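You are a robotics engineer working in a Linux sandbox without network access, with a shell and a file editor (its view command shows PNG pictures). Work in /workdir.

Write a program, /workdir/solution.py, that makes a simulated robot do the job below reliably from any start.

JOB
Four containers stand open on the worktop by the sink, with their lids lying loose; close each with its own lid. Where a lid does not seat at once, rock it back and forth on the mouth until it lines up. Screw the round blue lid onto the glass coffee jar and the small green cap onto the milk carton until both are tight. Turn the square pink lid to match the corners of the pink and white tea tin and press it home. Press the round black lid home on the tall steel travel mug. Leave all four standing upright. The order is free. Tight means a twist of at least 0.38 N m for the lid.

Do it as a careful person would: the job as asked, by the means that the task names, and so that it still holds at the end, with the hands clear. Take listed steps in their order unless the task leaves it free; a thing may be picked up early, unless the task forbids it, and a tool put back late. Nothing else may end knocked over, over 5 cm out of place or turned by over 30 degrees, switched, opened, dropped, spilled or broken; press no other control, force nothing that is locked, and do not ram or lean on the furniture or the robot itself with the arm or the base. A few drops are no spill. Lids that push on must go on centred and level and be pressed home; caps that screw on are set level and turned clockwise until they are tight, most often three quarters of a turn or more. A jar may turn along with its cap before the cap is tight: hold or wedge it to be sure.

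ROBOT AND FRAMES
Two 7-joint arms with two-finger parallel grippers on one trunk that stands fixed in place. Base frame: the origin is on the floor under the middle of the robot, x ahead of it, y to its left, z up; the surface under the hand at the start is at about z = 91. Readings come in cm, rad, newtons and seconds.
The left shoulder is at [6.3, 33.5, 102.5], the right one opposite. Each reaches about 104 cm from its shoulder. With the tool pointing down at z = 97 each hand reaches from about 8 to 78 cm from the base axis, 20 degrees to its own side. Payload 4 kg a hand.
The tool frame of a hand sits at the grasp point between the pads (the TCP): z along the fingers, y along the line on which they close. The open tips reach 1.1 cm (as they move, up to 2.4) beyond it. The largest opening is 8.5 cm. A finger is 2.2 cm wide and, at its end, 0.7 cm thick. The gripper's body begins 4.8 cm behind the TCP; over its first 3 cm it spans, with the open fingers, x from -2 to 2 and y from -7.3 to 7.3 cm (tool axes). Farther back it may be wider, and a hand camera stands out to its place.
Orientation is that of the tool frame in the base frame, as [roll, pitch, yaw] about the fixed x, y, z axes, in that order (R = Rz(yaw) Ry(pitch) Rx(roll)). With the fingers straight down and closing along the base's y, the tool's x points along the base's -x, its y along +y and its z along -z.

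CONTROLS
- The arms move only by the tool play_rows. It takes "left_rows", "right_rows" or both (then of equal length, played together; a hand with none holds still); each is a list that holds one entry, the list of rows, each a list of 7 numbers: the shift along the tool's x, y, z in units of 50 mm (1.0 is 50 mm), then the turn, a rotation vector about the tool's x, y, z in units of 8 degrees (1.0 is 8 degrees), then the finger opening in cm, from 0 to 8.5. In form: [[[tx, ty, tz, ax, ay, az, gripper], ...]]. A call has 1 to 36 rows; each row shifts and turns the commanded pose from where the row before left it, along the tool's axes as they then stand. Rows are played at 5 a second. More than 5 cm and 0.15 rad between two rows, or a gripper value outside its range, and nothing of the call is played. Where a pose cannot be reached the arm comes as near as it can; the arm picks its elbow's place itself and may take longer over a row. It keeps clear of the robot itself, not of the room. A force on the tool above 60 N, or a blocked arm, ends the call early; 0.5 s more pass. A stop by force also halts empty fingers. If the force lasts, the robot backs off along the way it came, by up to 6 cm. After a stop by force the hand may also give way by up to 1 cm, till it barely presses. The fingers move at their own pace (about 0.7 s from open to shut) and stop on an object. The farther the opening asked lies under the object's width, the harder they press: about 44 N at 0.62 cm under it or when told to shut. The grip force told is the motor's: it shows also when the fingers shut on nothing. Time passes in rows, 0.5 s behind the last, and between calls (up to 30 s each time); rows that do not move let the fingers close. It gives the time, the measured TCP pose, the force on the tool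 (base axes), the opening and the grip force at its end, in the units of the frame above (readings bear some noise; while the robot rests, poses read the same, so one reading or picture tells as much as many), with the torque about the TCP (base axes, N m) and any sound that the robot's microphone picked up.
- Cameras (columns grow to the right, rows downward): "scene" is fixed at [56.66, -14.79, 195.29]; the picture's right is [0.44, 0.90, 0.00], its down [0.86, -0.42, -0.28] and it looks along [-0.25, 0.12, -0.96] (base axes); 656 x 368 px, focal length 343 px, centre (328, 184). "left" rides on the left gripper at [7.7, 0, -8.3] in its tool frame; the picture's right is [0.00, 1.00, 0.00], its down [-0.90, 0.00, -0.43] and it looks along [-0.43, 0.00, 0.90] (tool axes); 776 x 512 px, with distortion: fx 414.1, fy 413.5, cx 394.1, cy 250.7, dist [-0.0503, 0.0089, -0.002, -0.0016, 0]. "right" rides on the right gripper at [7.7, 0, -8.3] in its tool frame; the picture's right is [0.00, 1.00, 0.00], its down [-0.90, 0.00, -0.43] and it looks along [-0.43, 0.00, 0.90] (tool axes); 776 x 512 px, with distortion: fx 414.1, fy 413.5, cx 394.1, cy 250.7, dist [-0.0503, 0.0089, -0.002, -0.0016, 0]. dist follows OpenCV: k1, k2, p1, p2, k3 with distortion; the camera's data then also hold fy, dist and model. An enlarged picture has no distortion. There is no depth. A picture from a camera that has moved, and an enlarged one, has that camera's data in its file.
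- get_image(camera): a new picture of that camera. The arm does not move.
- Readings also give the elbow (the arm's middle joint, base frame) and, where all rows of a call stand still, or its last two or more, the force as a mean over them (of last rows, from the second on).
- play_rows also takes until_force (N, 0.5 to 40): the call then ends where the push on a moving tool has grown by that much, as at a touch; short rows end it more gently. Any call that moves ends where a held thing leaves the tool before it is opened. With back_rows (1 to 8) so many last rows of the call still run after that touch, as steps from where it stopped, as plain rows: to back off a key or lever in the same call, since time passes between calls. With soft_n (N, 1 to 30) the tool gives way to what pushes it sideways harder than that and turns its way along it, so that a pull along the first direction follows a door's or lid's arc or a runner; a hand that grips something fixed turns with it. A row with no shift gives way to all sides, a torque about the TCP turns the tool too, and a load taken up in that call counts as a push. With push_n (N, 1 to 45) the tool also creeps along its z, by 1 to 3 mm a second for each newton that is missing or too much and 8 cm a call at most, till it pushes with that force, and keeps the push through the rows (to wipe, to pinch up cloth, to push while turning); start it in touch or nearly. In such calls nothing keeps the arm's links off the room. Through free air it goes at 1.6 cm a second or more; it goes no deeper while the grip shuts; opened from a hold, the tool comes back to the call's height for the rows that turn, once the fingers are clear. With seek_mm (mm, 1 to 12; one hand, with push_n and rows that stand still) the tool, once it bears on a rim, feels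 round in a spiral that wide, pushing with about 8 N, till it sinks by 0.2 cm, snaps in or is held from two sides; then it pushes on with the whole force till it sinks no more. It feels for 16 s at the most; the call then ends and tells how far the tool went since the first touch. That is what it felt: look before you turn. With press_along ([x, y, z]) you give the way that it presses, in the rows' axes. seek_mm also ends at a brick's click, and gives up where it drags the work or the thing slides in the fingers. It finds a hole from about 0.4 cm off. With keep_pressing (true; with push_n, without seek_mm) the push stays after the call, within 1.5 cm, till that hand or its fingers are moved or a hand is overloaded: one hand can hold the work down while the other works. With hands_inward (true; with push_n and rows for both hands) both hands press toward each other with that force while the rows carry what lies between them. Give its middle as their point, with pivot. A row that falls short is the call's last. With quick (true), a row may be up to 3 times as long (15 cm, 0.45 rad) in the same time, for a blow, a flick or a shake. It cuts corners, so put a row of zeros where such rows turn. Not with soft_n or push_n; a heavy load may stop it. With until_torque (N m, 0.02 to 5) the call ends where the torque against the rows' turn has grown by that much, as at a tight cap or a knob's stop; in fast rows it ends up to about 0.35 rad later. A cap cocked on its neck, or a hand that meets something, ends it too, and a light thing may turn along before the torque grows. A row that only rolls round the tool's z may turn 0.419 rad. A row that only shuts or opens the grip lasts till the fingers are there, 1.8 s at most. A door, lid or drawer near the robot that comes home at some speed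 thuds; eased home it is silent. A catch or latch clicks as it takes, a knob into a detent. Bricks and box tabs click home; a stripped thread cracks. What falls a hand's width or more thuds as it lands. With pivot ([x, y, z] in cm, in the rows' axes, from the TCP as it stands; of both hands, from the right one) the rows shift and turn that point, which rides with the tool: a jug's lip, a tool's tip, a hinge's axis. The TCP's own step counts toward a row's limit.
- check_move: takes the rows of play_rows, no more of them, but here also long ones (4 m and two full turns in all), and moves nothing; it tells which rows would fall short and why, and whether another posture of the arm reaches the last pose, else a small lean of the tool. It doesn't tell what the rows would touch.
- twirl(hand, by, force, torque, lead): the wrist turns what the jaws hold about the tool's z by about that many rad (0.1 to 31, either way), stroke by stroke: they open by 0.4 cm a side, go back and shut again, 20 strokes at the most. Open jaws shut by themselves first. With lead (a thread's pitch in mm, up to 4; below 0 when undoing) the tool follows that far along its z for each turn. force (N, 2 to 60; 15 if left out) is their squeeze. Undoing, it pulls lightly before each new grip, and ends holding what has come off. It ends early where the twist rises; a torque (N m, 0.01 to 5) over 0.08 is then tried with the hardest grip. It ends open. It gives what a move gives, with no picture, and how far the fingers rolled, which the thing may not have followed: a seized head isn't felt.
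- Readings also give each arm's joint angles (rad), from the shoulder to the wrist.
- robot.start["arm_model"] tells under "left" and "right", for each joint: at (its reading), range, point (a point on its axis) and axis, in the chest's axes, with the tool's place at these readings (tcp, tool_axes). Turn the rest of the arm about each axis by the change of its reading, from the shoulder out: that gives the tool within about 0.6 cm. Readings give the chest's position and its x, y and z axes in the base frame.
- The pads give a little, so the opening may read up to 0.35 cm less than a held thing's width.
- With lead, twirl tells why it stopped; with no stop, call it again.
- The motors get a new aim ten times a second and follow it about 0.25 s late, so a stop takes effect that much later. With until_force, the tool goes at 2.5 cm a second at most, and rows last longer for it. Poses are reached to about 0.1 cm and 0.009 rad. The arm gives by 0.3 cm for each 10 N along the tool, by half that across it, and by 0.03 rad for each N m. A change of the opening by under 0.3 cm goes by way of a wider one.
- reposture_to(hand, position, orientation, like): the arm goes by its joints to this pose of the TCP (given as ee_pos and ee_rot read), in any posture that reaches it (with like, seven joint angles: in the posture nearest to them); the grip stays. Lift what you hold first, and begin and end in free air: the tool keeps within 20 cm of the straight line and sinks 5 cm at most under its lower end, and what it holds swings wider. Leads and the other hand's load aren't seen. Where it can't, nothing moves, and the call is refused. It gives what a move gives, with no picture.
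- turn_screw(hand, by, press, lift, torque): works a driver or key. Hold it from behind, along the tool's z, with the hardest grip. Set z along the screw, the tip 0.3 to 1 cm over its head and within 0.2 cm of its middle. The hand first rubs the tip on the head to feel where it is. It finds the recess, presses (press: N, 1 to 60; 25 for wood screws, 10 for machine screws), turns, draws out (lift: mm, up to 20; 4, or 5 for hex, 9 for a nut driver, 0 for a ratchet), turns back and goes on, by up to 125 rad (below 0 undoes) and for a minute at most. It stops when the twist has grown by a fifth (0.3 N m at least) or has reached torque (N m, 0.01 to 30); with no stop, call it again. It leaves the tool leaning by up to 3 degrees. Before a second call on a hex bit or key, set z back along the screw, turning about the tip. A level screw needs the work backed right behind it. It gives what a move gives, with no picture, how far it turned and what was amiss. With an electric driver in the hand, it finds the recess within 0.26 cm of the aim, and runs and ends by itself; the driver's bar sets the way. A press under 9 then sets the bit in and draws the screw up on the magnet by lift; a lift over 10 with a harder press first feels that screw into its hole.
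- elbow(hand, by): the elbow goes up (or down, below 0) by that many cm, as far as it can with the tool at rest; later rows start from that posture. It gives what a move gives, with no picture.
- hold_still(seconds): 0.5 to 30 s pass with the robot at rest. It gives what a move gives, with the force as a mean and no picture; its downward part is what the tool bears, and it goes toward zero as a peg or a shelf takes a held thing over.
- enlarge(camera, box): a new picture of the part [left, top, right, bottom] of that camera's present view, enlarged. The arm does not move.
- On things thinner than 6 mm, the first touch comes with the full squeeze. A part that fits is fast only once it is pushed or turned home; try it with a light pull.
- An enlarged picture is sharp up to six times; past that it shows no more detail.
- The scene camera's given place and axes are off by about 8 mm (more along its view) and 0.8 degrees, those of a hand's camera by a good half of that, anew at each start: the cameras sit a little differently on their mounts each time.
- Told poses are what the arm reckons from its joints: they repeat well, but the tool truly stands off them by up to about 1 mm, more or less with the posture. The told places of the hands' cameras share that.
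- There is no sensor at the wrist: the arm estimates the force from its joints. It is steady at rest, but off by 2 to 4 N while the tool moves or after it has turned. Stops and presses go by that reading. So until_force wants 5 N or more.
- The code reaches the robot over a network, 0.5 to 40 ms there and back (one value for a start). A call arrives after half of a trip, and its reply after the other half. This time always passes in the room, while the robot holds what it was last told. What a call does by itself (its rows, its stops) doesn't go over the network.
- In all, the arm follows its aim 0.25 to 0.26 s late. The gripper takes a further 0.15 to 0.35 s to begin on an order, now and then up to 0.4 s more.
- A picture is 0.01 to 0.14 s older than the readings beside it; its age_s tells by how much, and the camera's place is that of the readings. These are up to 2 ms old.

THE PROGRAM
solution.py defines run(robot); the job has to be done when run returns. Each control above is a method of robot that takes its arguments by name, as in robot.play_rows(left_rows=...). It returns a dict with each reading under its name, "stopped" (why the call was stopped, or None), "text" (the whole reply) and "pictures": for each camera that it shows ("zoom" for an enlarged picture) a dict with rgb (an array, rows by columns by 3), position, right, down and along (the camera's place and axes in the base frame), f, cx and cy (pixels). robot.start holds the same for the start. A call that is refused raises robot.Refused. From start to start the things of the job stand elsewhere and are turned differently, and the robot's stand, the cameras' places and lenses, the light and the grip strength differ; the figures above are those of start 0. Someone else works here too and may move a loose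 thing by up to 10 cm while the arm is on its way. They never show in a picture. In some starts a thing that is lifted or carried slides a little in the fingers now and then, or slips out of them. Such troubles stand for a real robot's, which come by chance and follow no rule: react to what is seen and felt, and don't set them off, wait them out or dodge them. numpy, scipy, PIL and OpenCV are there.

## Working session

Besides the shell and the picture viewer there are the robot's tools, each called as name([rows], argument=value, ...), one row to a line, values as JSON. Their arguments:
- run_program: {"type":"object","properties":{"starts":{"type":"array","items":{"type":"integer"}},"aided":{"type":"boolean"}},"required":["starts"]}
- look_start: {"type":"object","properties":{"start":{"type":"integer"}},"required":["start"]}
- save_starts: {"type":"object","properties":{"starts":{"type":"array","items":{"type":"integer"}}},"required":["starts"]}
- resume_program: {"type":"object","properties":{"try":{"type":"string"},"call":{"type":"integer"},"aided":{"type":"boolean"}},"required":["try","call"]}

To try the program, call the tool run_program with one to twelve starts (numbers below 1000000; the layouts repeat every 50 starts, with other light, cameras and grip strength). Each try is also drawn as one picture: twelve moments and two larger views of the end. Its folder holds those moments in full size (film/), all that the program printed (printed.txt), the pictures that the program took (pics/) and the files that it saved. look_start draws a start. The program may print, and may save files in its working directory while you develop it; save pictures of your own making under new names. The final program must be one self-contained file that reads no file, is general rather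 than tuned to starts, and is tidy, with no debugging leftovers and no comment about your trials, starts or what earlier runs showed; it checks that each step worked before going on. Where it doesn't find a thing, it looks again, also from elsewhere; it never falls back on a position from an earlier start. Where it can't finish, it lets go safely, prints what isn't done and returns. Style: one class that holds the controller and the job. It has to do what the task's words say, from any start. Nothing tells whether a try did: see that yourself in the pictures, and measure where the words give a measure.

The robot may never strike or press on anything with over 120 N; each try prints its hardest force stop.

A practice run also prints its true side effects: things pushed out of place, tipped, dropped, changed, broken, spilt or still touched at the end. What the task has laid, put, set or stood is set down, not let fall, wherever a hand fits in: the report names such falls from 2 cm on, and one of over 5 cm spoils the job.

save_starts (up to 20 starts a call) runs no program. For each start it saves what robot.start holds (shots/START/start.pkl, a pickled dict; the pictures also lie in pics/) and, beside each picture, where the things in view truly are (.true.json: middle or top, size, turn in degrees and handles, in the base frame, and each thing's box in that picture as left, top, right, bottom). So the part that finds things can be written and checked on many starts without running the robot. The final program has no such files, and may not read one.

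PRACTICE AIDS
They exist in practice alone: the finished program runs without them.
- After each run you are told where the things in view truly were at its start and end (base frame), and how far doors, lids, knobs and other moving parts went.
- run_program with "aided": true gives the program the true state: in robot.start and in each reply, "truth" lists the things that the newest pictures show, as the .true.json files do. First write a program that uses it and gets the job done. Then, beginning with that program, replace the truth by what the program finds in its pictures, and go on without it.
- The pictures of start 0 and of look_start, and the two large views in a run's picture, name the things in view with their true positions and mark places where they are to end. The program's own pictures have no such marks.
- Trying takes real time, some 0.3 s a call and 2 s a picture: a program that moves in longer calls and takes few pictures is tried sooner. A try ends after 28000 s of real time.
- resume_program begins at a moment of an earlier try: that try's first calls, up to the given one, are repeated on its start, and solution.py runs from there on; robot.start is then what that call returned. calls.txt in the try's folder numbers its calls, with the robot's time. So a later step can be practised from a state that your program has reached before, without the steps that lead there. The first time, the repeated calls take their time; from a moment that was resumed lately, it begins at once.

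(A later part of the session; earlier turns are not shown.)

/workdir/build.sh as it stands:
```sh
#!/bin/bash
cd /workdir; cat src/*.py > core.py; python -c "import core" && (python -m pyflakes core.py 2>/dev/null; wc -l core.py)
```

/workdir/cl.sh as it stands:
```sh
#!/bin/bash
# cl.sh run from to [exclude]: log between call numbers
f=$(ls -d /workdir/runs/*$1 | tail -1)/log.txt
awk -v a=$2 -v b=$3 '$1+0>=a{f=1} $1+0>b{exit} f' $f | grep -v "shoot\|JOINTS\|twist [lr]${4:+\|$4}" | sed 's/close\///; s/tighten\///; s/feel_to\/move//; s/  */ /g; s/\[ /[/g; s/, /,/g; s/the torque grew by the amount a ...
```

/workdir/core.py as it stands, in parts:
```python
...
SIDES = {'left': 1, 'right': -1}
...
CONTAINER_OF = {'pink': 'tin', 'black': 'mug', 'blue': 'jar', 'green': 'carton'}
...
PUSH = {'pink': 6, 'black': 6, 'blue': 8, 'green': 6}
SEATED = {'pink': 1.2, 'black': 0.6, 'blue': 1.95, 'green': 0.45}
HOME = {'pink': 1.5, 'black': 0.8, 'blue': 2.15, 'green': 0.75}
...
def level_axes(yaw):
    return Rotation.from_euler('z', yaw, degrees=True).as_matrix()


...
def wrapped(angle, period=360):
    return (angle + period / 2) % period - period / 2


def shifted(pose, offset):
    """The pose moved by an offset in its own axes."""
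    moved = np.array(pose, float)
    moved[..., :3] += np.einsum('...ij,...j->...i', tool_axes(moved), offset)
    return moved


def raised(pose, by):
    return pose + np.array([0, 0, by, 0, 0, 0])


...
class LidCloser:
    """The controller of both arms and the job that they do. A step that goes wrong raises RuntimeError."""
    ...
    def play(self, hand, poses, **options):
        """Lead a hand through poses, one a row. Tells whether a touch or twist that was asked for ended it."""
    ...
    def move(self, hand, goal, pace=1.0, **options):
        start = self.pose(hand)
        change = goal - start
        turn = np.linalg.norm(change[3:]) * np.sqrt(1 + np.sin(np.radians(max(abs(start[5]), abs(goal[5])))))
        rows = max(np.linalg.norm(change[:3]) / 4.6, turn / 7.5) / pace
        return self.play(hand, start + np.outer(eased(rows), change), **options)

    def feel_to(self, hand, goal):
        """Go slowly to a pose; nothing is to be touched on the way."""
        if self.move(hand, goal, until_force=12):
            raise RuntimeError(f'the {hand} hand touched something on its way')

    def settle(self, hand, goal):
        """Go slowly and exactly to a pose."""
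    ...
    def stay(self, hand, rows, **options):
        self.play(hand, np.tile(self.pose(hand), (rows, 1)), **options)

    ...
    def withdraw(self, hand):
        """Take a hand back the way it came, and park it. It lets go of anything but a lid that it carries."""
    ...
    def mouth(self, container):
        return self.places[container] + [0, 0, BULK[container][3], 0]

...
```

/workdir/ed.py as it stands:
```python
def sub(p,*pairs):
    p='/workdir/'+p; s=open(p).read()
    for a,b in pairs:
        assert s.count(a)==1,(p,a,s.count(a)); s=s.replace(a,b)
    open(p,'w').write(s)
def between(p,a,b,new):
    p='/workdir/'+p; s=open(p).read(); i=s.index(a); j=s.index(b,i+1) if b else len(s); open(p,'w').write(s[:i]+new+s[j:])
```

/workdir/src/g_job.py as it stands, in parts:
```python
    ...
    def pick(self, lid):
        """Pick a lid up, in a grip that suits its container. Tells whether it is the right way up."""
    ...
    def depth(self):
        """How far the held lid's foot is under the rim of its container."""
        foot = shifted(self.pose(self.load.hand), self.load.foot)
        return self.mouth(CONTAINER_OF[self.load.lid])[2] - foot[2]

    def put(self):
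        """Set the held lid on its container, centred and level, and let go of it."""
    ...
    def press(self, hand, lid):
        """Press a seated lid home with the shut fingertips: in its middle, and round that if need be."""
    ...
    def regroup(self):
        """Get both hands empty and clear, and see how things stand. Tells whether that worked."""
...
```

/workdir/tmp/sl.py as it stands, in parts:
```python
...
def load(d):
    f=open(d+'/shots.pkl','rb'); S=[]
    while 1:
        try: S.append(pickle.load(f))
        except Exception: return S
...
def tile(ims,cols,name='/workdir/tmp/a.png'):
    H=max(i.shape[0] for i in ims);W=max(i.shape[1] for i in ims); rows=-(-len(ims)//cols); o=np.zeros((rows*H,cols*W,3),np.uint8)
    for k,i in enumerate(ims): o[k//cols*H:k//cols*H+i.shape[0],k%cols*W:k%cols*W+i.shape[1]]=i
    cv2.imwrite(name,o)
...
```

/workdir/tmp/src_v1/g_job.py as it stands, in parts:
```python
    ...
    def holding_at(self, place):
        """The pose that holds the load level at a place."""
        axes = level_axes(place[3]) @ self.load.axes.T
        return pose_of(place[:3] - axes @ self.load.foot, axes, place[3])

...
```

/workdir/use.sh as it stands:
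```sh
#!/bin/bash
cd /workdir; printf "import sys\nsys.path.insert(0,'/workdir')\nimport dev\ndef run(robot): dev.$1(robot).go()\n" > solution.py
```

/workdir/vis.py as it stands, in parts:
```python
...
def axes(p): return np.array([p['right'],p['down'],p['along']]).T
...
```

```bash
cd /workdir && for d in runs/01[5-8]*; do echo -n "$(basename $d) "; grep -h "seat\|put/fingers\|press" $d/log.txt | grep "black\[" | sed 's/^[0-9]* [0-9.]* \([^ ]*\) . .* F \[[^,]*,[^,]*, \([^]]*\)\].*black\[[^,]*,[^,]*, \([^]]*\)\]\([^ ]*\).*/\1 F\2 \3 \4/; s/close\///; s/put\///' | tail -n +3 | tr '\n' '|'; echo; done; W=250 ./cl.sh 018_start67 40 135 'survey\|withdraw' | head -90
```

```text
015_start0 
015_start107 
015_start53 
015_start55 
015_start58 
015_start59 
015_start67 
015_start69 
016_start0 seat/move F-2.5 107.3 y135t0z105.8|seat F4.7 107.1 y135t0z105.6|fingers F-2.4 107.2 y135t0z105.7|press F34.7 107.0 y135t0z105.5|
016_start53 seat/settle F0.1 108.3 y105t0z106.7|seat/settle F-0.1 108.3 y105t0z106.7|seat/settle F0.3 108.3 y105t0z106.7|seat/move F-0.6 107.8 y105t1z106.2|seat F4.5 107.1 y105t0z105.6|fingers F-0.2 107.2 y105t0z105.7|press F34.6 107.0 y105t0z105.5|press/move F-0.2 107.0 y105t0z105.5|
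016_start56 seat/settle/feel_to/move F0.0 108.2 y135t0z106.6|seat/settle F-0.2 108.3 y135t0z106.7|seat/move F0.2 107.2 y135t0z105.6|seat F5.6 107.1 y135t0z105.6|fingers F0.3 107.2 y135t0z105.7|press F34.2 107.0 y135t0z105.5|
016_start67 seat/move F-0.5 107.3 y105t0z105.8|seat F5.7 107.1 y105t0z105.6|fingers F-0.3 107.2 y105t0z105.7|press F35.6 107.0 y105t0z105.5|
017_start113 
017_start51 
017_start60 
018_start0 seat/settle F-1.6 108.3 y142t0z106.8|seat/move F-0.1 107.2 y142t0z105.7|seat F4.9 107.1 y142t0z105.6|fingers F0.0 107.2 y142t0z105.7|press F34.6 107.0 y142t0z105.5|
018_start51 seat/settle F-0.4 108.0 y150t0z106.5|seat/move F-1.6 107.2 y151t0z105.6|seat F5.4 107.1 y151t0z105.6|fingers F-1.8 107.2 y151t0z105.7|press F34.2 107.2 y151t0z105.6|press/move F-0.1 107.2 y151t0z105.7|
018_start53 seat/settle F1.5 108.2 y105t0z106.7|seat/settle F1.8 108.2 y105t0z106.6|seat/settle F1.4 108.1 y105t0z106.6|seat/move F-1.0 107.2 y105t0z105.6|seat F5.3 107.1 y105t0z105.6|fingers F-1.0 107.2 y105t0z105.7|press F34.9 107.0 y105t0z105.5|press/move F1.2 107.0 y105t0z105.5|
018_start67 seat/settle F-0.2 108.3 y104t0z106.8|seat/settle F-0.9 108.3 y104t0z106.8|seat/move F0.7 107.3 y104t1z105.7|seat F6.2 107.2 y104t0z105.6|press F35.0 107.0 y104t0z105.5|
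40 74.9 pick/take/settle r [34.95 -22.99 92.81 90.32 21.77 0.19] F [-0.4,0.9,1.3] T [-0.2,0.02,0.06] w 8.5 
41 75.6 pick/take/settle r [34.96 -22.99 92.82 90.32 21.77 0.19] F [-0.4,0.9,1.3] T [-0.21,0.01,0.06] w 8.5 
42 76.9 pick/take/grip/fingers r [35.04 -23. 92.82 90.32 21.77 0.19] F [-0.4,1.6,1.5] T [-0.33,-0.02,0.07] w 8.15 
43 79.8 pick/move r [35.01 -23.03 120.03 90.32 21.77 0.19] F [1.7,0.4,-1.4] T [-0.05,0.27,0.28] w 8.15 pink[35.0,-23.0,119.1]y90t0z118.2 
44 86.0 put/approach/move r [54.21 -14.94 119.9 -41.63 21.77 0.19] F [-1.5,0.5,-1.8] T [0.02,-0.1,0.16] w 8.15 pink[54.2,-15.0,119.0]y-42t0z118.1 
HELD pink 0.68 [0.06 -0.01 0.07 -0.18]
LOAD pink [-0.68 -0. 1.66] err [-0.04 -0.03 -0.04]
47 91.6 put/approach/ r [54.22 -15.09 111.22 -42.09 21.77 0.19] F [0.5,-0.1,-0.6] T [0.02,0.04,0.07] w 8.15 pink[54.3,-15.1,110.3]y-42t0z109.4 
HELD pink 0.72 [0.04 -0. 0.04 -0.1 ]
LOAD pink [-0.67 -0. 1.66] err [0.03 0.01 -0.05]
FIT tin 0.78 [60.98 -21.17 91. 44.7 ]
NOTE locate tin [60.98 -21.17 91. 44.7 ] err [0.08 -0.07 -0. -0.3 ]
50 97.8 put/seat/ r [60.93 -21.25 105.53 -45.5 21.83 -0.02] F [0.9,1.0,0.2] T [-0.17,-0.03,-0.14] w 8.15 pink[61.0,-21.3,104.6]y-46t0z103.7 
51 99.0 put/seat/settle/ r [61.01 -21.14 104.53 -44.98 22.12 0.56] F [0.1,-0.3,1.5] T [0.17,0.08,0.03] w 8.15 pink[61.0,-21.2,103.6]y-45t0z102.7 
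52 100.9 put/seat/move r [61.04 -21.13 104.01 -45.36 21.72 0.19] F [0.2,1.9,-0.8] T [-0.39,0.0,-0.19] w 8.15 pink[61.1,-21.2,103.1]y-46t3z102.0 ["stopped in row 7 (right hand): the force on the tool changed by as much as was asked; the commanded pose
53 102.4 put/seat r [61.02 -21.14 103.79 -45.43 21.6 0.3 ] F [0.6,0.6,4.7] T [-0.18,0.17,-0.16] w 8.15 pink[61.1,-21.2,102.9]y-46t5z101.6 
DEPTH pink 0.3
54 106.3 put/seat/rock r [61.02 -21.14 103.24 -45.45 21.2 0.57] F [0.8,-0.3,5.1] T [-0.06,0.2,-0.1] w 8.15 tin[60.9,-21.0,96.6]y135t0z91.0 pink[61.1,-21.2,102.4]y-45t12z100.7 
DEPTH pink 0.85
DEPTH pink 0.85
55 108.1 put/fingers r [60.98 -21.12 103.25 -45.54 21.31 0.46] F [0.3,0.7,-0.6] T [-0.15,0.14,-0.08] w 8.5 tin[60.8,-21.0,96.6]y135t0z91.0 pink[61.0,-21.2,102.4]y-45t12z100.7 
56 109.6 press/move r [60.95 -21.09 106.94 -45.51 21.72 0.24] F [-0.4,1.6,-1.0] T [-0.32,0.03,-0.31] w 8.5 
57 111.5 press/fingers r [60.95 -21.07 106.95 -45.51 21.72 0.24] F [-0.2,1.3,-1.0] T [-0.27,0.03,-0.28] w 0.55 
58 112.6 press/move r [60.69 -20.92 107.2 -45.55 21.03 0.14] F [-0.3,0.7,-0.9] T [-0.2,0.01,-0.12] w 0.55 
59 113.8 press/move r [60.71 -20.89 106.12 -45.53 21.49 -0.08] F [1.2,0.7,3.3] T [0.02,0.09,0.07] w 0.55 
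60 116.3 press r [60.75 -20.85 106.02 -45.74 22.41 0.93] F [-3.1,-2.0,35.5] T [-0.05,0.27,0.14] w 0.59 tin[60.9,-21.0,96.6]y135t0z91.0 pink[61.1,-21.2,102.4]y-45t12z100.6 
61 117.8 press/move r [60.82 -20.85 108.6 -45.34 21.43 0.08] F [0.5,-1.8,-0.5] T [0.23,0.0,-0.03] w 0.55 tin[60.8,-21.0,96.6]y135t0z91.0 pink[61.1,-21.2,102.4]y-46t12z100.7 
62 119.1 press/move r [62.24 -20.93 107.3 -45.51 21.43 -0.03] F [0.1,-0.8,0.9] T [0.27,0.07,0.01] w 0.55 
63 120.3 press/move r [62.26 -20.94 105.96 -45.51 21.43 -0.03] F [0.0,-1.3,0.4] T [0.22,0.01,0.08] w 0.55 
64 122.8 press r [62.28 -20.89 105.78 -45.67 22.41 1.09] F [-3.4,-1.8,34.6] T [-0.07,0.06,0.1] w 0.55 tin[60.9,-21.0,96.6]y135t0z91.0 pink[61.1,-21.2,102.4]y-46t13z100.6 
65 124.3 press/move r [62.32 -20.88 108.11 -45.47 21.31 -0.09] F [-1.1,-0.1,-0.4] T [0.02,-0.21,-0.03] w 0.55 pink[61.1,-21.2,102.4]y-45t13z100.7 
66 125.6 press/move r [59.21 -20.9 107.29 -45.47 21.43 -0.08] F [0.8,0.4,-0.4] T [-0.06,-0.1,0.14] w 0.55 
67 126.8 press/move r [59.23 -20.89 106.38 -45.48 21.49 0.03] F [-1.8,-0.4,5.5] T [-0.15,-0.01,0.04] w 0.55 
68 129.3 press r [59.33 -20.94 106.23 -46. 22.24 1.41] F [-3.3,-3.2,33.9] T [-0.39,0.16,-0.07] w 0.62 pink[61.1,-21.2,102.4]y-45t12z100.6 
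69 130.8 press/move r [59.4 -20.84 108.74 -45.82 20.97 0.19] F [-0.4,-0.7,-0.5] T [-0.21,0.13,-0.12] w 0.51 pink[61.1,-21.2,102.4]y-45t13z100.7 
70 132.1 press/move r [60.69 -19.41 107.23 -45.81 21.49 -0.08] F [-0.3,0.4,0.4] T [-0.23,0.13,0.04] w 0.51 
71 133.2 press/move r [60.69 -19.41 106.38 -45.3 21.6 0.19] F [0.1,-1.9,5.4] T [0.4,0.07,0.01] w 0.47 pink[61.2,-21.2,102.4]y-45t13z100.6 
72 135.8 press r [60.7 -19.39 106.3 -45.47 22.52 1.3 ] F [-2.9,-2.9,34.7] T [0.13,0.22,-0.11] w 0.47 
73 137.3 press/move r [60.8 -19.38 108.66 -45.31 21.49 0.03] F [-0.1,-0.7,-1.7] T [0.16,-0.02,-0.17] w 0.51 pink[61.2,-21.3,102.4]y-45t13z100.6 
74 138.6 press/move r [60.73 -22.38 107.24 -45.35 21.49 -0.08] F [0.0,-1.5,-1.2] T [0.35,-0.08,0.01] w 0.51 
75 139.7 press/move r [60.69 -22.42 105.96 -45.68 20.97 -0.19] F [-0.6,0.4,-0.1] T [-0.08,-0.17,0.04] w 0.51 
76 142.2 press r [60.72 -22.42 105.81 -45.61 22.01 0.99] F [-5.8,-2.1,34.1] T [-0.14,-0.01,0.19] w 0.51 pink[61.3,-21.3,102.4]y-45t13z100.6 
77 143.8 press/move r [60.85 -22.4 108.21 -45.53 20.91 0.19] F [0.2,0.5,0.9] T [-0.14,0.05,-0.02] w 0.51 pink[61.2,-21.3,102.4]y-45t13z100.6 
Trouble with the pink lid: it does not go home.
NOTE search tin [43.5 -10. 91. 66. ] err [-17.4 11. 0. 21. ]
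NOTE search jar [33.75 20. 91. 0. ] err [-9.75 30.2 0. -0. ]
NOTE search black [77.25 -19.25 91. 0. ] err [44.25 -40.25 0. -0. ]
103 194.3 pick/reach_for/approach/move r [59.56 -19.28 120. -48.35 32.09 -0.08] F [-1.1,0.1,0.3] T [-0.21,-0.11,0.0] w 8.5 
106 200.3 pick/reach_for/approach/ r [59.53 -19.3 109.61 -48.23 32.2 -0.08] F [1.4,1.0,1.3] T [0.03,0.3,0.0] w 8.5 
FIT pink 0.72 [61.26 -21.18 101.26 44.95]
NOTE locate pink [61.26 -21.18 101.26 44.95] err [0.06 0.12 -0.24 -0.05]
109 204.6 pick/take/settle/ r [61.28 -21.17 104.96 -45.1 31.8 0.17] F [-1.5,-1.2,0.5] T [0.2,-0.11,0.23] w 8.5 
110 205.8 pick/take/settle/ r [61.25 -21.14 103.11 -44.8 31.97 -0.17] F [0.3,-1.0,0.0] T [0.24,-0.03,0.01] w 8.5 
111 206.5 pick/take/settle r [61.27 -21.23 103.15 -44.74 31.97 -0.08] F [0.2,-0.7,-0.6] T [0.19,0.03,-0.01] w 8.5 
112 207.2 pick/take/settle r [61.26 -21.22 103.16 -44.74 31.97 -0.08] F [0.4,-0.8,-0.3] T [0.22,0.05,0.03] w 8.5 
113 208.5 pick/take/grip/fingers r [61.25 -21.22 103.18 -44.74 31.97 -0.08] F [-0.1,-0.8,0.1] T [0.19,0.04,0.0] w 8.19 pink[61.2,-21.2,102.4]y-43t13z100.6 
114 210.8 pick/move r [61.23 -21.1 120. -44.8 31.97 -0.17] F [0.5,0.3,-1.6] T [0.0,-0.14,-0.36] w 8.19 tin[61.0,-21.0,96.6]y136t0z91.0 pink[61.2,-21.1,119.3]y-43t13z117.5 
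115 216.2 put/approach/move r [39.3 -19.4 119.96 66.01 32.31 -0.17] F [3.5,1.1,-1.3] T [-0.05,0.17,-0.02] w 8.19 pink[39.3,-19.5,119.2]y68t13z117.4 
HELD pink 0.55 [-0.08 -0.01 -0.04 1.14]
LOAD pink [-1.06 -0. 1.62] err [-0.09 -0.03 0.26]
118 222.6 put/approach/ r [39.29 -19.35 109.42 66.05 31.63 0.08] F [-0.7,0.9,1.6] T [-0.25,0.1,0.05] w 8.15 pink[39.3,-19.4,108.3]y66t11z106.7 
HELD pink 0.49 [0.09 -0.18 -0.89 0.06]
LOAD pink [-1.06 -0. 1.62] err [0.01 -0.03 -0.06]
FIT tin 0.38 [43.26 -9.86 91. 67.32]
FIT tin 0.35 [43.6 -10.24 91. 38.29]
Trouble with the pink lid: the tea tin is not where it was.
```

```bash
cd /workdir && W=230 ./cl.sh 015_start107 90 102;  W=230 ./cl.sh 018_start53 50 60; W=230 ./cl.sh 015_start67 52 62; W=230 ./cl.sh 014_start151 53 62;
```

```text
LOAD [-0.61 0.11 2.42] [-0.57 0.07 2.41]
91 154.9 put/settle/ l [60.92 8.93 109.23 -30.27 12.09 -0.37] F [0.3,-0.5,-0.9] T [0.15,0.03,-0.03] w 8.19 black[60.8,8.9,108.2]y150t0z106.7 
92 157.0 put/move l [60.86 9. 108.25 -29.83 12.09 -0.43] F [0.3,1.0,-0.9] T [-0.34,0.01,0.02] w 8.19 mug[60.8,8.9,98.7]y-156t0z91.0 black[60.8,9.0,107.2]y150t0z105.7 
93 158.5 put l [60.86 8.97 108.12 -29.74 12.32 -0.26] F [0.2,0.6,5.9] T [-0.11,0.15,0.02] w 8.19 mug[60.8,8.9,98.6]y-156t0z91.0 black[60.8,8.9,107.1]y150t0z105.6 
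LOAD [-0.55 0.08 2.43] [-0.57 0.07 2.41]
96 161.2 put/fingers l [60.87 8.98 108.13 -29.76 12.09 -0.37] F [0.1,0.8,0.2] T [-0.23,0.0,-0.03] w 8.5 black[60.8,9.0,107.2]y150t0z105.7 
97 162.7 put/press/move l [60.81 8.95 112.29 -29.76 12.09 -0.37] F [-0.3,1.3,-0.2] T [-0.4,0.09,0.01] w 8.5 
98 164.4 put/press/fingers l [60.82 8.97 112.31 -29.76 12.09 -0.37] F [-0.4,1.5,-0.7] T [-0.4,0.02,0.05] w 0.49 
99 165.6 put/press/move l [60.64 8.98 111.78 -29.84 12.03 0.31] F [-0.3,-2.2,2.0] T [0.17,0.04,-0.02] w 0.49 
100 168.1 put/press l [60.59 8.91 111.26 -29.74 13.64 0.7 ] F [-0.9,1.7,34.7] T [0.28,0.36,-0.13] w 0.49 black[60.8,8.9,107.2]y150t0z105.6 ['heard: snap']
101 169.6 put/press/move l [60.73 8.91 113.55 -29.84 11.97 0.31] F [1.1,0.3,0.9] T [0.13,0.08,-0.17] w 0.49 
102 170.9 put/move l [60.83 8.95 120.02 -29.84 11.97 0.31] F [0.4,0.5,0.1] T [-0.07,0.02,-0.21] w 0.49 
50 98.7 put/seat/move r [66.21 -24.65 104.23 -24.33 22.17 0.19] F [-2.3,-2.5,0.6] T [0.27,-0.31,0.33] w 8.15 pink[66.2,-24.7,103.2]y-25t0z102.3 ["stopped in row 7 (right hand): the force on the tool changed by as much as was asked
51 100.2 put/seat r [66.2 -24.59 103.69 -24.3 22. -0.3 ] F [-1.8,-1.3,0.1] T [0.19,-0.25,0.18] w 8.15 pink[66.2,-24.7,102.7]y-25t1z101.8 
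DEPTH pink 0.48
52 104.1 put/seat/rock r [66.26 -24.63 102.83 -24.22 21.94 0.19] F [-2.9,-2.5,5.6] T [0.31,-0.3,0.3] w 8.15 tin[66.2,-24.8,96.6]y-25t0z91.0 pink[66.2,-24.7,101.8]y-25t0z100.9 
DEPTH pink 1.34
DEPTH pink 1.34
53 105.9 put/fingers r [66.25 -24.61 102.83 -24.3 22. -0.02] F [-1.7,-2.2,0.5] T [0.17,-0.34,0.26] w 8.53 
54 107.4 press/move r [66.21 -24.65 106.98 -24.26 22. 0.08] F [-2.4,-1.2,1.6] T [0.06,-0.37,0.03] w 8.53 
55 109.3 press/fingers r [66.21 -24.64 106.99 -24.26 22. 0.08] F [-1.7,-0.8,1.4] T [0.03,-0.28,0.02] w 0.49 
56 110.4 press/move r [65.73 -24.38 107.33 -24.26 22. 0.08] F [-2.5,-0.9,0.4] T [0.09,-0.4,0.05] w 0.49 
57 111.6 press/move r [65.77 -24.49 106.02 -24.26 22. 0.08] F [2.7,-0.4,1.5] T [0.04,0.44,0.19] w 0.49 
58 114.1 press r [65.75 -24.46 105.27 -24.34 23.38 0.56] F [-6.1,-2.0,35.2] T [0.04,0.47,0.27] w 0.32 ['heard: snap']
59 115.7 press/move r [65.86 -24.51 107.43 -24.34 21.89 -0.4 ] F [3.0,-0.9,-1.4] T [-0.04,0.27,0.01] w 0.49 
60 117.6 withdraw/move r [65.85 -24.53 119.9 -24.23 21.89 -0.4 ] F [0.5,-0.9,1.5] T [-0.03,0.18,0.01] w 0.49 
52 94.2 put/settle/ r [60.85 -21.06 105.57 -45.06 22. 0.08] F [-0.8,0.4,0.2] T [-0.1,-0.11,0.08] w 8.15 pink[60.9,-21.1,103.6]y-45t1z102.6 
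53 97.0 put/move r [60.87 -21. 104.17 -45.06 22. 0.08] F [0.9,0.0,0.5] T [0.02,-0.05,-0.04] w 8.15 pink[60.9,-21.1,102.2]y-45t1z101.2 
54 98.5 put r [60.86 -21.01 103.81 -45.13 22.12 0.19] F [-0.1,-0.5,5.2] T [-0.04,-0.07,-0.06] w 8.15 pink[60.9,-21.1,101.8]y-45t0z100.9 
LOAD [-1.01 0.04 2.73] [-1.01 -0. 2.71]
57 101.2 put/fingers r [60.85 -21.01 103.82 -45.06 22. 0.08] F [1.0,0.5,-0.9] T [-0.11,-0.12,-0.15] w 8.5 ['heard: snap']
58 102.5 put/press/move r [60.85 -21.03 106.46 -45.06 22. 0.08] F [1.1,0.8,0.1] T [0.04,-0.04,-0.33] w 8.5 
59 104.5 put/press/fingers r [60.85 -21.03 106.47 -45.06 22. 0.08] F [0.8,0.6,0.1] T [0.06,-0.06,-0.31] w 0.55 
60 105.5 put/press/move r [60.57 -20.86 105.95 -45.06 22. 0.08] F [-0.4,-0.5,0.2] T [0.02,-0.09,0.18] w 0.55 
61 108.1 put/press r [60.67 -20.78 105.26 -45.1 22.92 0.93] F [-3.9,-1.7,35.3] T [0.0,0.26,0.14] w 0.62 pink[61.0,-21.1,101.8]y-45t0z100.9 
62 109.6 put/press/move r [60.7 -20.81 107.69 -45.01 22.29 -0.08] F [0.3,1.0,-0.6] T [-0.15,0.05,-0.09] w 0.51 
53 97.2 put/move r [66.68 -29.75 103.17 68.06 31.8 0.08] F [-0.4,0.3,2.7] T [-0.3,0.06,0.11] w 8.16 pink[66.6,-29.8,102.1]y68t0z101.2 ['head pan,tilt: [-0.124,0.866]']
54 98.8 put r [66.64 -29.75 102.9 68.06 31.8 0.08] F [-1.1,1.3,5.5] T [-0.5,-0.04,0.02] w 8.16 pink[66.6,-29.8,101.8]y68t0z100.9 ['head pan,tilt: [-0.124,0.866]']
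LOAD [-1.11 -0.01 1.67] [-1.09 -0. 1.65]
57 101.5 put/fingers r [66.64 -29.75 102.71 68.12 31.8 0.17] F [-0.4,1.4,1.8] T [-0.48,-0.05,0.01] w 8.52 ['head pan,tilt: [-0.124,0.866]','heard: snap']
58 103.0 put/press/move r [66.61 -29.78 106.89 68.06 31.8 0.08] F [2.1,1.0,0.3] T [-0.28,0.19,0.09] w 8.52 ['head pan,tilt: [-0.124,0.866]']
59 105.1 put/press/fingers r [66.61 -29.78 106.89 68.06 31.8 0.08] F [2.1,1.1,-0.4] T [-0.26,0.19,0.11] w 0.39 ['head pan,tilt: [-0.124,0.866]']
60 106.2 put/press/move r [66.4 -30.38 105.8 68.12 31.8 0.17] F [-2.7,0.8,1.5] T [-0.2,-0.29,-0.17] w 0.39 ['head pan,tilt: [-0.124,0.866]']
61 108.8 put/press r [66.36 -30.3 105.27 68.17 32.44 -1.19] F [-6.8,-1.6,34.3] T [-0.24,-0.04,0.01] w 0.12 ['head pan,tilt: [-0.124,0.866]']
62 110.0 put/press/move r [66.52 -30.36 105.82 67.76 31.91 -0.03] F [-3.7,-1.8,-1.5] T [0.44,-0.46,-0.19] w 0.39 ['head pan,tilt: [-0.124,0.866]']
```

```bash
cd /workdir && python - <<'E'
from ed import sub,between
between('src/g_job.py','    def seat(self, mouth):','    def press(self','''    def seat(self, mouth):
        """Ease the held lid onto a mouth; where it catches, rock it more widely. Tells whether it went in."""
        hand, lid, level = self.load.hand, self.load.lid, self.holding_at(mouth)
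        self.feel_to(hand, raised(level, 1.5))
        self.snapped = False
        for tilt in (2.5, 4, 5.5):
            self.settle(hand, raised(level, 0.4))
            self.rock(level, tilt)
            self.move(hand, raised(level, -SEATED[lid]), pace=0.04, until_force=8)
            self.stay(hand, 5, push_n=PUSH[lid])
            if self.snapped or self.depth() > 0.6 * SEATED[lid]:
                break
        return self.snapped or 0.6 * SEATED[lid] < self.depth() < HOME[lid] + 0.6

    def rock(self, level, tilt):
        """Rock the held lid back and forth to all sides while it sinks just past the rim.

        It rocks about a point off its foot, so that the edge that dips is always the one that is clear of the rim.
        """
        pivot = self.load.foot + self.load.axes[:, 2] * (5 if self.load.lid == 'black' else -5)
        part = np.linspace(0, 1, 37)[1:]
        sway = tilt * np.minimum(1, 6 * np.minimum(part, 1 - part)) * np.exp(9j * np.pi * part)
        path = np.tile(shifted(level, pivot), (len(part), 1))
        path[:, [2, 4, 5]] += np.c_[np.interp(part, [0, 0.17, 0.83], [0.4, 0.15, -0.3]), sway.real, sway.imag]
        self.play(self.load.hand, shifted(path, -pivot))

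''')
E
cat >> dev.py <<'E'
class Rock(Logged):
    def run(s):
        for hand, side in SIDES.items():
            s.move(hand, np.array([32, 36 * side, 122, 0.55 * s.heading[hand], 0, 0])); s.withdraw(hand)
        s.regroup()
        for lid in CONTAINER_OF:
            try:
                s.pick(lid); hand=s.load.hand; s.put(); s.withdraw(hand)
            except RuntimeError as e: print('Trouble',lid,e); s.regroup()
    def seat(s,mouth):
        hand,lid=s.load.hand,s.load.lid; c=CONTAINER_OF[lid]
        for d,a in ((0,0),(.3,0),(.3,180),(.3,90),(.3,270),(.3,45),(.3,225),(.42,135),(.42,315)):
            m=mouth.copy(); m[:2]=np.add(s.robot.T[c]['centre'][:2],level_axes(m[3]+a)[:2,0]*d)
            if lid=='pink': m[3]+=wrapped(s.robot.T[c]['yaw']-m[3],90)
            level=s.holding_at(m); c0=np.array(s.robot.T[c]['centre'][:2])
            s.move(hand,raised(level,1.5),pace=.3); s.settle(hand,raised(level,.4)); e=np.subtract(s.robot.T[lid]['centre'][:2],c0)
            s.rock(level,2.5); t1=s.robot.T[lid]['tilt']
            st=s.move(hand,raised(level,-min(SEATED[lid]-.1,.8)),pace=.04,until_force=8)
            T=s.robot.T; print('RES',lid,d,a,'true off',e@level_axes(m[3])[:2,:2],'stop',st,'tilt',t1,T[lid]['tilt'],'depth',round(LidCloser.depth(s),2),T[lid]['foot_top_z'][0],'moved',T[c]['centre'][:2]-c0,T[c]['tilt'],T[c]['yaw'],c in s.robot.fresh,lid in s.robot.fresh,s.now[hand+'_force'])
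            s.move(hand,raised(level,1.5),pace=.1)
        mouth[:2]=s.robot.T[c]['centre'][:2]
        return super().seat(mouth)
E
./build.sh; ./use.sh Rock
```

```text
1372 core.py
```

run_program(starts=[50,54], aided=true)

```text
start 50: the program ran to its end; ended at 1167 s after 528 calls; force stops 0; side effects: tea tin was pushed out of place; picture: runs/019_start50/film.png
truly, at the start (base frame, cm): coffee jar middle [38.0, 4.4, 99.1], turned 65.0 degrees; tea tin middle [58.0, -27.3, 96.6], turned -4.0 degrees; long life milk carton middle [50.8, -14.5, 101.1], turned 93.0 degrees; travel mug middle [53.8, 5.3, 98.6], turned 71.0 degrees; lid middle [28.0, -14.0, 92.3], turned 90.0 degrees; lid middle [30.0, -28.0, 91.9], turned 90.0 degrees; lid middle [28.0, 16.0, 92.5], turned 90.0 degrees; lid middle [28.0, 0.0, 91.5], turned 90.0 degrees; washing-up liquid pump middle [66.7, -29.2, 109.4], slid to -0.0 (shut 0.0, open 1.3); lid middle [72.0, -9.2, 112.0], turned 90.0 degrees; water bottle middle [72.0, -9.2, 101.6], turned 90.0 degrees; washing-up liquid middle [67.8, -29.2, 98.6], turned 90.0 degrees
truly, at the end (base frame, cm): coffee jar middle [38.0, 4.5, 99.1], turned 66.0 degrees; tea tin middle [56.5, -26.4, 96.6], turned 91.0 degrees; long life milk carton middle [49.0, -11.1, 101.1], turned 93.0 degrees; travel mug middle [54.0, 5.0, 98.6], turned 70.0 degrees; lid middle [37.7, -28.0, 91.9], turned 90.0 degrees
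truly, parts that move: washing-up liquid pump slides from 0 (shut) to 13 (open) mm: -0 at the start, -0 to -0 on the way, -0 at the end; tap spout turns from 0 (shut) to 60 (open) degrees: 0 at the start, 0 to 0 on the way, 0 at the end

start 54: the program ran to its end; ended at 1083 s after 507 calls; force stops 0; side effects: tea tin was pushed out of place; picture: runs/019_start54/film.png
truly, at the start (base frame, cm): coffee jar middle [46.3, -1.9, 99.1], turned -170.0 degrees; tea tin middle [55.3, -19.7, 96.6], turned -119.0 degrees; long life milk carton middle [48.5, 18.9, 101.1], turned 79.0 degrees; travel mug middle [61.4, 16.3, 98.6], turned 148.0 degrees; lid middle [33.0, -9.0, 92.3], turned 90.0 degrees; lid middle [33.0, 21.0, 92.5], turned 90.0 degrees; lid middle [35.0, -23.0, 91.9], turned 90.0 degrees; lid middle [33.0, 5.0, 91.5], turned 90.0 degrees; lid middle [77.0, -4.5, 112.0], turned 90.0 degrees
truly, at the end (base frame, cm): coffee jar middle [46.2, -2.0, 99.1], turned -169.0 degrees; tea tin middle [54.0, -19.2, 96.6], turned -20.0 degrees; long life milk carton middle [48.9, 19.6, 101.1], turned 76.0 degrees; travel mug middle [61.4, 16.5, 98.6], turned 147.0 degrees; lid middle [48.9, 19.6, 111.4], turned 116.0 degrees; lid middle [37.8, -23.0, 91.9], turned 45.0 degrees; tap spout middle [70.0, -61.1, 118.2], turned to 0.0 degrees (shut 0.0, open 60.0)
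truly, parts that move: tap spout turns from 0 (shut) to 60 (open) degrees: 0 at the start, 0 to 0 on the way, 0 at the end; washing-up liquid pump slides from 0 (shut) to 13 (open) mm: -0 at the start, -0 to -0 on the way, -0 at the end; top left service counter drawer slides from 0 (shut) to 475 (open) mm: 0 at the start, 0 to 0 on the way, 0 at the end; second left service counter drawer slides from 0 (shut) to 475 (open) mm: 0 at the start, 0 to 0 on the way, 0 at the end
```

```bash
cd /workdir; grep -h "^RES\|^Trouble\|^DEPTH\|^END" runs/019*/log.txt
```

```text
RES pink 0 0 true off [-0.01  0.1 ] stop False tilt 0 1 depth 0.73 101.4 moved [0.  0.1] 0 -5.0 True True [0.6, 1.3, 1.2]
RES pink 0.3 0 true off [0.29 0.13] stop True tilt 1 1 depth -0.07 102.2 moved [ 0.  -0.1] 0 -2.0 True True [-0.2, -0.1, 1.3]
RES pink 0.3 180 true off [-0.3   0.09] stop False tilt 1 10 depth 0.59 101.0 moved [0.2 0.1] 1 0.0 True True [-1.5, -0.5, 7.0]
RES pink 0.3 90 true off [0.  0.4] stop True tilt 1 1 depth 0.03 102.2 moved [-0.1  0. ] 0 0.0 True True [-0.5, 0.6, 0.9]
RES pink 0.3 270 true off [-0.1 -0.2] stop True tilt 1 1 depth 0.1 102.2 moved [-0.1 -0.1] 0 1.0 True True [0.1, 0.0, -0.1]
RES pink 0.3 45 true off [0.21 0.3 ] stop True tilt 1 2 depth 0.05 102.1 moved [0.  0.1] 0 5.0 True True [-0.5, -1.0, 1.0]
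RES pink 0.3 225 true off [-0.32 -0.17] stop True tilt 1 1 depth -0.05 102.3 moved [0.2 0.1] 0 10.0 True True [-0.3, -0.8, 1.1]
RES pink 0.42 135 true off [-0.23  0.45] stop True tilt 1 1 depth -0.02 102.3 moved [-0.1  0. ] 0 16.0 True True [0.2, 0.1, 1.9]
RES pink 0.42 315 true off [ 0.14 -0.25] stop True tilt 1 1 depth 0.01 102.3 moved [0. 0.] 0 18.0 True True [-1.0, -0.7, 2.1]
DEPTH pink 0.03
DEPTH pink 0.01
DEPTH pink 0.05
DEPTH pink 0.05
RES pink 0 0 true off [-0.07  0.07] stop False tilt 1 1 depth 0.83 101.3 moved [-0.1  0.1] 0 48.0 True True [0.5, 0.4, 0.1]
RES pink 0.3 0 true off [0.22 0.06] stop True tilt 1 1 depth -0.14 102.2 moved [ 0.  -0.2] 0 50.0 True True [-0.5, 0.2, 0.8]
RES pink 0.3 180 true off [-0.36 -0.04] stop False tilt 1 12 depth 0.61 100.7 moved [ 0.1 -0.1] 1 50.0 True True [-1.5, -0.7, 9.7]
RES pink 0.3 90 true off [-0.04  0.36] stop True tilt 0 1 depth -0.01 102.2 moved [-0.1  0. ] 0 50.0 True True [-0.7, 1.5, 0.4]
RES pink 0.3 270 true off [-0.02 -0.28] stop True tilt 1 1 depth 0.03 102.2 moved [-0.3  0. ] 0 52.0 True True [0.2, -0.5, -1.3]
RES pink 0.3 45 true off [0.24 0.18] stop False tilt 2 5 depth 0.98 100.9 moved [0.2 0. ] 0 52.0 True True [0.2, 0.8, 0.8]
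RES pink 0.3 225 true off [-0.24 -0.18] stop True tilt 1 1 depth -0.04 102.3 moved [0.  0.1] 0 54.0 True True [-0.9, 0.7, 1.0]
RES pink 0.42 135 true off [-0.32  0.26] stop True tilt 1 1 depth -0.01 102.3 moved [-0.2  0.2] 0 59.0 True True [-1.2, 1.2, 0.6]
RES pink 0.42 315 true off [ 0.21 -0.34] stop False tilt 1 8 depth 0.53 101.3 moved [-0.1 -0.2] 0 59.0 True True [-0.1, -0.8, 7.7]
DEPTH pink 0.06
DEPTH pink 0.04
DEPTH pink 0.03
DEPTH pink 0.03
Trouble pink it does not seat
RES black 0 0 true off [-0.07 -0.07] stop False tilt 2 1 depth 0.44 105.8 moved [0. 0.] 0 72.0 True True [-0.8, 0.3, -0.5]
RES black 0.3 0 true off [0.28 0.  ] stop False tilt 1 1 depth 0.39 105.8 moved [ 0.1 -0.1] 0 72.0 True True [-0.1, 1.3, 0.3]
RES black 0.3 180 true off [-0.42  0.  ] stop False tilt 2 2 depth 0.04 106.1 moved [0.1 0. ] 0 72.0 True True [0.3, -1.5, 10.2]
RES black 0.3 90 true off [0.   0.28] stop False tilt 1 0 depth 0.02 106.3 moved [0. 0.] 0 70.0 True True [1.5, 0.9, 11.5]
RES black 0.3 270 true off [-0.   -0.28] stop True tilt 1 1 depth -0.03 106.2 moved [ 0.  -0.1] 0 69.0 True True [-1.0, 0.3, 1.5]
RES black 0.3 45 true off [0.21 0.21] stop False tilt 0 0 depth 0.05 106.2 moved [ 0.1 -0.1] 0 68.0 True True [-0.8, -0.7, 10.8]
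RES black 0.3 225 true off [-0.21 -0.21] stop True tilt 2 2 depth 0.07 106.1 moved [-0.1 -0.1] 0 68.0 True True [0.3, 0.2, 1.4]
RES black 0.42 135 true off [-0.35  0.35] stop False tilt 2 1 depth 0.02 106.2 moved [0.  0.1] 0 67.0 True True [1.5, -2.3, 9.9]
RES black 0.42 315 true off [ 0.28 -0.28] stop False tilt 2 0 depth 0.02 106.3 moved [ 0.  -0.1] 1 69.0 True True [-0.1, 1.0, 10.3]
DEPTH black 0.66
DEPTH black 0.66
RES blue 0 0 true off [0.04 0.14] stop False tilt 0 6 depth 1.11 105.7 moved [0. 0.] 0 65.0 True True [0.4, 1.5, 2.1]
RES blue 0.3 0 true off [0.4  0.11] stop True tilt 7 8 depth 0.32 106.4 moved [0. 0.] 0 65.0 True True [-0.2, -0.3, 0.3]
RES blue 0.3 180 true off [-0.27  0.07] stop True tilt 2 2 depth 0.04 107.1 moved [0. 0.] 0 65.0 True True [-0.4, -0.3, 0.5]
RES blue 0.3 90 true off [0.02 0.36] stop True tilt 2 1 depth -0.05 107.3 moved [0. 0.] 0 65.0 True True [-0.8, -1.2, 0.9]
RES blue 0.3 270 true off [-0.04 -0.14] stop True tilt 0 0 depth -0.04 107.3 moved [0. 0.] 0 65.0 True True [-0.5, -1.3, 1.6]
RES blue 0.3 45 true off [0.21 0.24] stop False tilt 1 1 depth 0.81 106.4 moved [0.  0.1] 1 65.0 True True [0.4, -0.2, 0.2]
RES blue 0.3 225 true off [-0.17 -0.1 ] stop True tilt 0 0 depth -0.02 107.3 moved [0. 0.] 0 65.0 True True [0.3, -0.8, 0.7]
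RES blue 0.42 135 true off [-0.34  0.38] stop True tilt 0 0 depth -0.05 107.3 moved [0. 0.] 0 66.0 True True [0.4, -1.1, 0.8]
RES blue 0.42 315 true off [ 0.29 -0.3 ] stop True tilt 0 0 depth -0.04 107.3 moved [0. 0.] 0 66.0 True True [-0.2, 1.0, 0.9]
DEPTH blue 0.79
DEPTH blue 1.18
DEPTH blue 1.18
RES green 0 0 true off [0.   0.14] stop False tilt 0 0 depth 0.01 111.3 moved [0.1 0. ] 0 93.0 True True [-1.3, -0.2, 11.9]
RES green 0.3 0 true off [0.35 0.07] stop False tilt 1 1 depth 0.29 111.0 moved [0.1 0.1] 1 93.0 True True [-0.2, -1.7, -0.6]
RES green 0.3 180 true off [-0.35  0.07] stop False tilt 1 1 depth 0.36 110.9 moved [-0.2 -0.2] 0 94.0 True True [0.4, 0.6, -0.8]
RES green 0.3 90 true off [-0.    0.42] stop False tilt 0 0 depth 0.41 110.9 moved [-0.3  0.3] 0 96.0 True True [-0.3, 1.7, -5.9]
RES green 0.3 270 true off [ 0.   -0.28] stop False tilt 1 1 depth 0.36 110.9 moved [0. 0.] 1 95.0 True True [0.6, 0.0, -6.2]
RES green 0.3 45 true off [0.21 0.35] stop False tilt 2 2 depth 0.37 110.9 moved [-0.3  0.6] 2 94.0 True True [0.0, -0.1, -6.6]
RES green 0.3 225 true off [-0.14 -0.14] stop False tilt 2 2 depth 0.3 110.9 moved [-0.3  0. ] 2 93.0 True True [-0.5, 0.2, -8.1]
RES green 0.42 135 true off [-0.28  0.42] stop False tilt 3 3 depth 0.29 110.9 moved [-0.8  0.4] 3 93.0 True True [0.1, 0.5, -6.4]
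RES green 0.42 315 true off [ 0.35 -0.21] stop False tilt 4 4 depth 0.23 110.9 moved [-0.1  0.5] 4 93.0 True True [-0.5, -1.0, -2.3]
DEPTH green 0.19
DEPTH green 0.16
DEPTH green 0.13
DEPTH green 0.13
Trouble green the milk carton is not where it was
END closed set() real 2146 robot 1167.3 {'pink': 91.0, 'black': 105.7, 'blue': 105.3, 'green': 110.8}
RES pink 0 0 true off [0. 0.] stop True tilt 0 0 depth -0.02 102.3 moved [0. 0.] 0 -119.0 True True [0.6, 0.2, 0.1]
RES pink 0.3 0 true off [ 0.36 -0.03] stop False tilt 1 1 depth 0.78 101.4 moved [0.1 0.2] 0 -119.0 True True [-2.0, 0.6, 0.8]
RES pink 0.3 180 true off [-0.31 -0.06] stop True tilt 1 0 depth -0.0 102.3 moved [ 0.  -0.1] 0 -115.0 True True [0.6, -0.2, 1.6]
RES pink 0.3 90 true off [0.01 0.22] stop True tilt 1 1 depth 0.04 102.2 moved [-0.1  0. ] 0 -114.0 True True [1.1, -0.9, 0.5]
RES pink 0.3 270 true off [ 0.04 -0.31] stop True tilt 0 0 depth -0.02 102.3 moved [-0.1  0.1] 0 -113.0 True True [0.8, -0.6, 0.6]
RES pink 0.3 45 true off [0.24 0.21] stop True tilt 0 0 depth -0.01 102.3 moved [-0.1  0.2] 0 -109.0 True True [0.1, -0.6, 2.0]
RES pink 0.3 225 true off [-0.25 -0.19] stop True tilt 0 0 depth -0.0 102.3 moved [0.1 0.1] 0 -105.0 True True [-1.1, 0.1, 1.1]
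RES pink 0.42 135 true off [-0.2   0.36] stop True tilt 0 1 depth 0.1 102.1 moved [-0.3  0. ] 0 -104.0 True True [-1.4, -0.6, 0.6]
RES pink 0.42 315 true off [ 0.19 -0.36] stop True tilt 0 0 depth 0.02 102.3 moved [-0.1  0.3] 0 -101.0 True True [0.5, -0.1, 0.6]
DEPTH pink 0.01
DEPTH pink 0.05
DEPTH pink 0.06
DEPTH pink 0.06
RES pink 0 0 true off [-0.12 -0.07] stop True tilt 0 2 depth 0.14 102.0 moved [-0.1  0. ] 0 -77.0 True True [1.1, 0.4, 0.3]
RES pink 0.3 0 true off [ 0.19 -0.04] stop True tilt 0 4 depth 0.23 101.9 moved [ 0.2 -0.2] 0 -75.0 True True [0.6, 0.9, 0.3]
RES pink 0.3 180 true off [-0.32 -0.02] stop True tilt 0 0 depth 0.07 102.3 moved [-0.1  0. ] 0 -73.0 True True [0.4, -0.9, 2.0]
RES pink 0.3 90 true off [-0.01  0.32] stop False tilt 0 0 depth 0.62 101.8 moved [-0.3  0. ] 0 -73.0 True True [-1.6, 1.6, 0.9]
RES pink 0.3 270 true off [-0.12 -0.38] stop True tilt 0 0 depth 0.09 102.3 moved [0.1 0. ] 0 -72.0 True True [-1.0, -0.5, 1.4]
RES pink 0.3 45 true off [0.25 0.13] stop True tilt 0 3 depth 0.26 102.0 moved [-0.2  0. ] 0 -71.0 True True [-0.1, 0.9, 0.9]
RES pink 0.3 225 true off [-0.25 -0.12] stop True tilt 1 0 depth 0.09 102.3 moved [-0.3  0.1] 0 -65.0 True True [-0.4, 0.5, 1.8]
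RES pink 0.42 135 true off [-0.19  0.31] stop True tilt 0 0 depth 0.15 102.3 moved [ 0.2 -0.1] 0 -60.0 True True [-1.8, -0.2, 0.8]
RES pink 0.42 315 true off [ 0.16 -0.32] stop True tilt 0 0 depth 0.14 102.3 moved [-0.1  0.1] 0 -57.0 True True [-0.6, 1.2, 0.2]
DEPTH pink 0.12
DEPTH pink 0.14
DEPTH pink 0.13
DEPTH pink 0.13
Trouble pink it does not seat
RES black 0 0 true off [0. 0.] stop False tilt 2 2 depth 0.51 105.7 moved [0. 0.] 0 148.0 True True [-0.6, 2.2, 0.4]
RES black 0.3 0 true off [0.27 0.07] stop False tilt 2 2 depth 0.5 105.7 moved [ 0.1 -0.1] 1 148.0 True True [-0.1, 0.7, -0.9]
RES black 0.3 180 true off [-0.4   0.11] stop False tilt 2 2 depth 0.06 106.1 moved [0. 0.] 0 147.0 True True [0.9, -1.0, 12.1]
RES black 0.3 90 true off [-0.02  0.36] stop False tilt 2 1 depth 0.04 106.2 moved [0.1 0.1] 1 148.0 True True [-2.3, -2.2, 11.1]
RES black 0.3 270 true off [-0.01 -0.22] stop False tilt 3 2 depth 0.07 106.1 moved [-0.1  0. ] 0 148.0 True True [-1.1, -1.9, 11.7]
RES black 0.3 45 true off [0.15 0.26] stop False tilt 2 1 depth 0.05 106.2 moved [0.2 0. ] 0 147.0 True True [-1.3, -0.9, 10.5]
RES black 0.3 225 true off [-0.32 -0.16] stop False tilt 2 3 depth 0.02 106.1 moved [0. 0.] 0 146.0 True True [-1.0, -0.9, 10.5]
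RES black 0.42 135 true off [-0.38  0.34] stop False tilt 2 2 depth 0.07 106.1 moved [0.1 0. ] 0 147.0 True True [0.6, 2.4, 9.7]
RES black 0.42 315 true off [ 0.21 -0.24] stop False tilt 1 0 depth 0.03 106.3 moved [ 0.  -0.1] 0 147.0 True True [-0.2, 2.0, 9.9]
DEPTH black 0.07
DEPTH black 0.69
DEPTH black 0.69
RES blue 0 0 true off [0. 0.] stop True tilt 0 1 depth 0.05 107.1 moved [0. 0.] 0 -170.0 True True [0.1, -0.7, 1.0]
RES blue 0.3 0 true off [ 0.35 -0.07] stop True tilt 1 1 depth -0.02 107.2 moved [0. 0.] 0 -170.0 True True [1.3, -1.3, 0.6]
RES blue 0.3 180 true off [-0.28 -0.  ] stop True tilt 1 1 depth -0.01 107.2 moved [0. 0.] 0 -169.0 True True [-1.3, -1.9, 3.4]
RES blue 0.3 90 true off [0.   0.28] stop False tilt 1 1 depth 0.88 106.3 moved [0.  0.1] 0 -169.0 True True [-0.5, 1.3, 0.5]
RES blue 0.3 270 true off [ 0.07 -0.35] stop True tilt 1 0 depth -0.08 107.3 moved [0. 0.] 0 -169.0 True True [1.0, 1.0, 0.9]
RES blue 0.3 45 true off [0.21 0.21] stop True tilt 0 1 depth -0.02 107.2 moved [0. 0.] 0 -169.0 True True [-0.8, -1.2, 1.8]
RES blue 0.3 225 true off [-0.14 -0.28] stop True tilt 1 1 depth -0.08 107.3 moved [0. 0.] 0 -169.0 True True [-1.6, 0.3, 2.0]
RES blue 0.42 135 true off [-0.14  0.28] stop True tilt 0 0 depth -0.07 107.3 moved [0. 0.] 0 -169.0 True True [0.2, 1.1, -1.2]
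RES blue 0.42 315 true off [ 0.35 -0.35] stop True tilt 1 1 depth -0.07 107.3 moved [0. 0.] 0 -169.0 True True [-1.6, 0.2, 0.5]
DEPTH blue 1.86
DEPTH blue 1.86
RES green 0 0 true off [0. 0.] stop False tilt 1 0 depth 0.02 111.3 moved [0. 0.] 0 79.0 True True [3.0, 2.6, 10.2]
RES green 0.3 0 true off [0.3 0. ] stop False tilt 0 0 depth 0.04 111.3 moved [0. 0.] 0 79.0 True True [1.6, 0.6, 9.3]
RES green 0.3 180 true off [-0.3  0. ] stop True tilt 1 0 depth 0.01 111.3 moved [0. 0.] 0 79.0 True True [0.2, 2.1, 0.7]
RES green 0.3 90 true off [0.  0.4] stop False tilt 1 1 depth 0.3 111.0 moved [0.1 0.2] 0 81.0 True True [0.6, -0.8, 0.6]
RES green 0.3 270 true off [ 0.  -0.3] stop False tilt 1 0 depth 0.32 111.0 moved [ 0.  -0.2] 0 80.0 True True [-1.8, 2.2, 1.3]
RES green 0.3 45 true off [0.3 0.3] stop False tilt 1 1 depth 0.31 111.0 moved [0.2 0.3] 0 82.0 True True [0.4, 0.9, 0.2]
RES green 0.3 225 true off [-0.2 -0.2] stop False tilt 0 0 depth 0.45 110.9 moved [-0.2 -0.1] 0 84.0 True True [0.0, -1.5, -7.4]
RES green 0.42 135 true off [-0.3  0.3] stop False tilt 1 0 depth 0.4 110.9 moved [-0.3  0.4] 0 85.0 True True [1.2, 0.1, -7.0]
RES green 0.42 315 true off [ 0.4 -0.3] stop False tilt 0 0 depth 0.32 111.0 moved [ 0.3 -0.2] 0 85.0 True True [-1.2, 1.5, -8.8]
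DEPTH green 0.43
DEPTH green 0.43
END closed set() real 1938 robot 1083.0 {'pink': 91.0, 'black': 105.7, 'blue': 105.3, 'green': 110.8}
```

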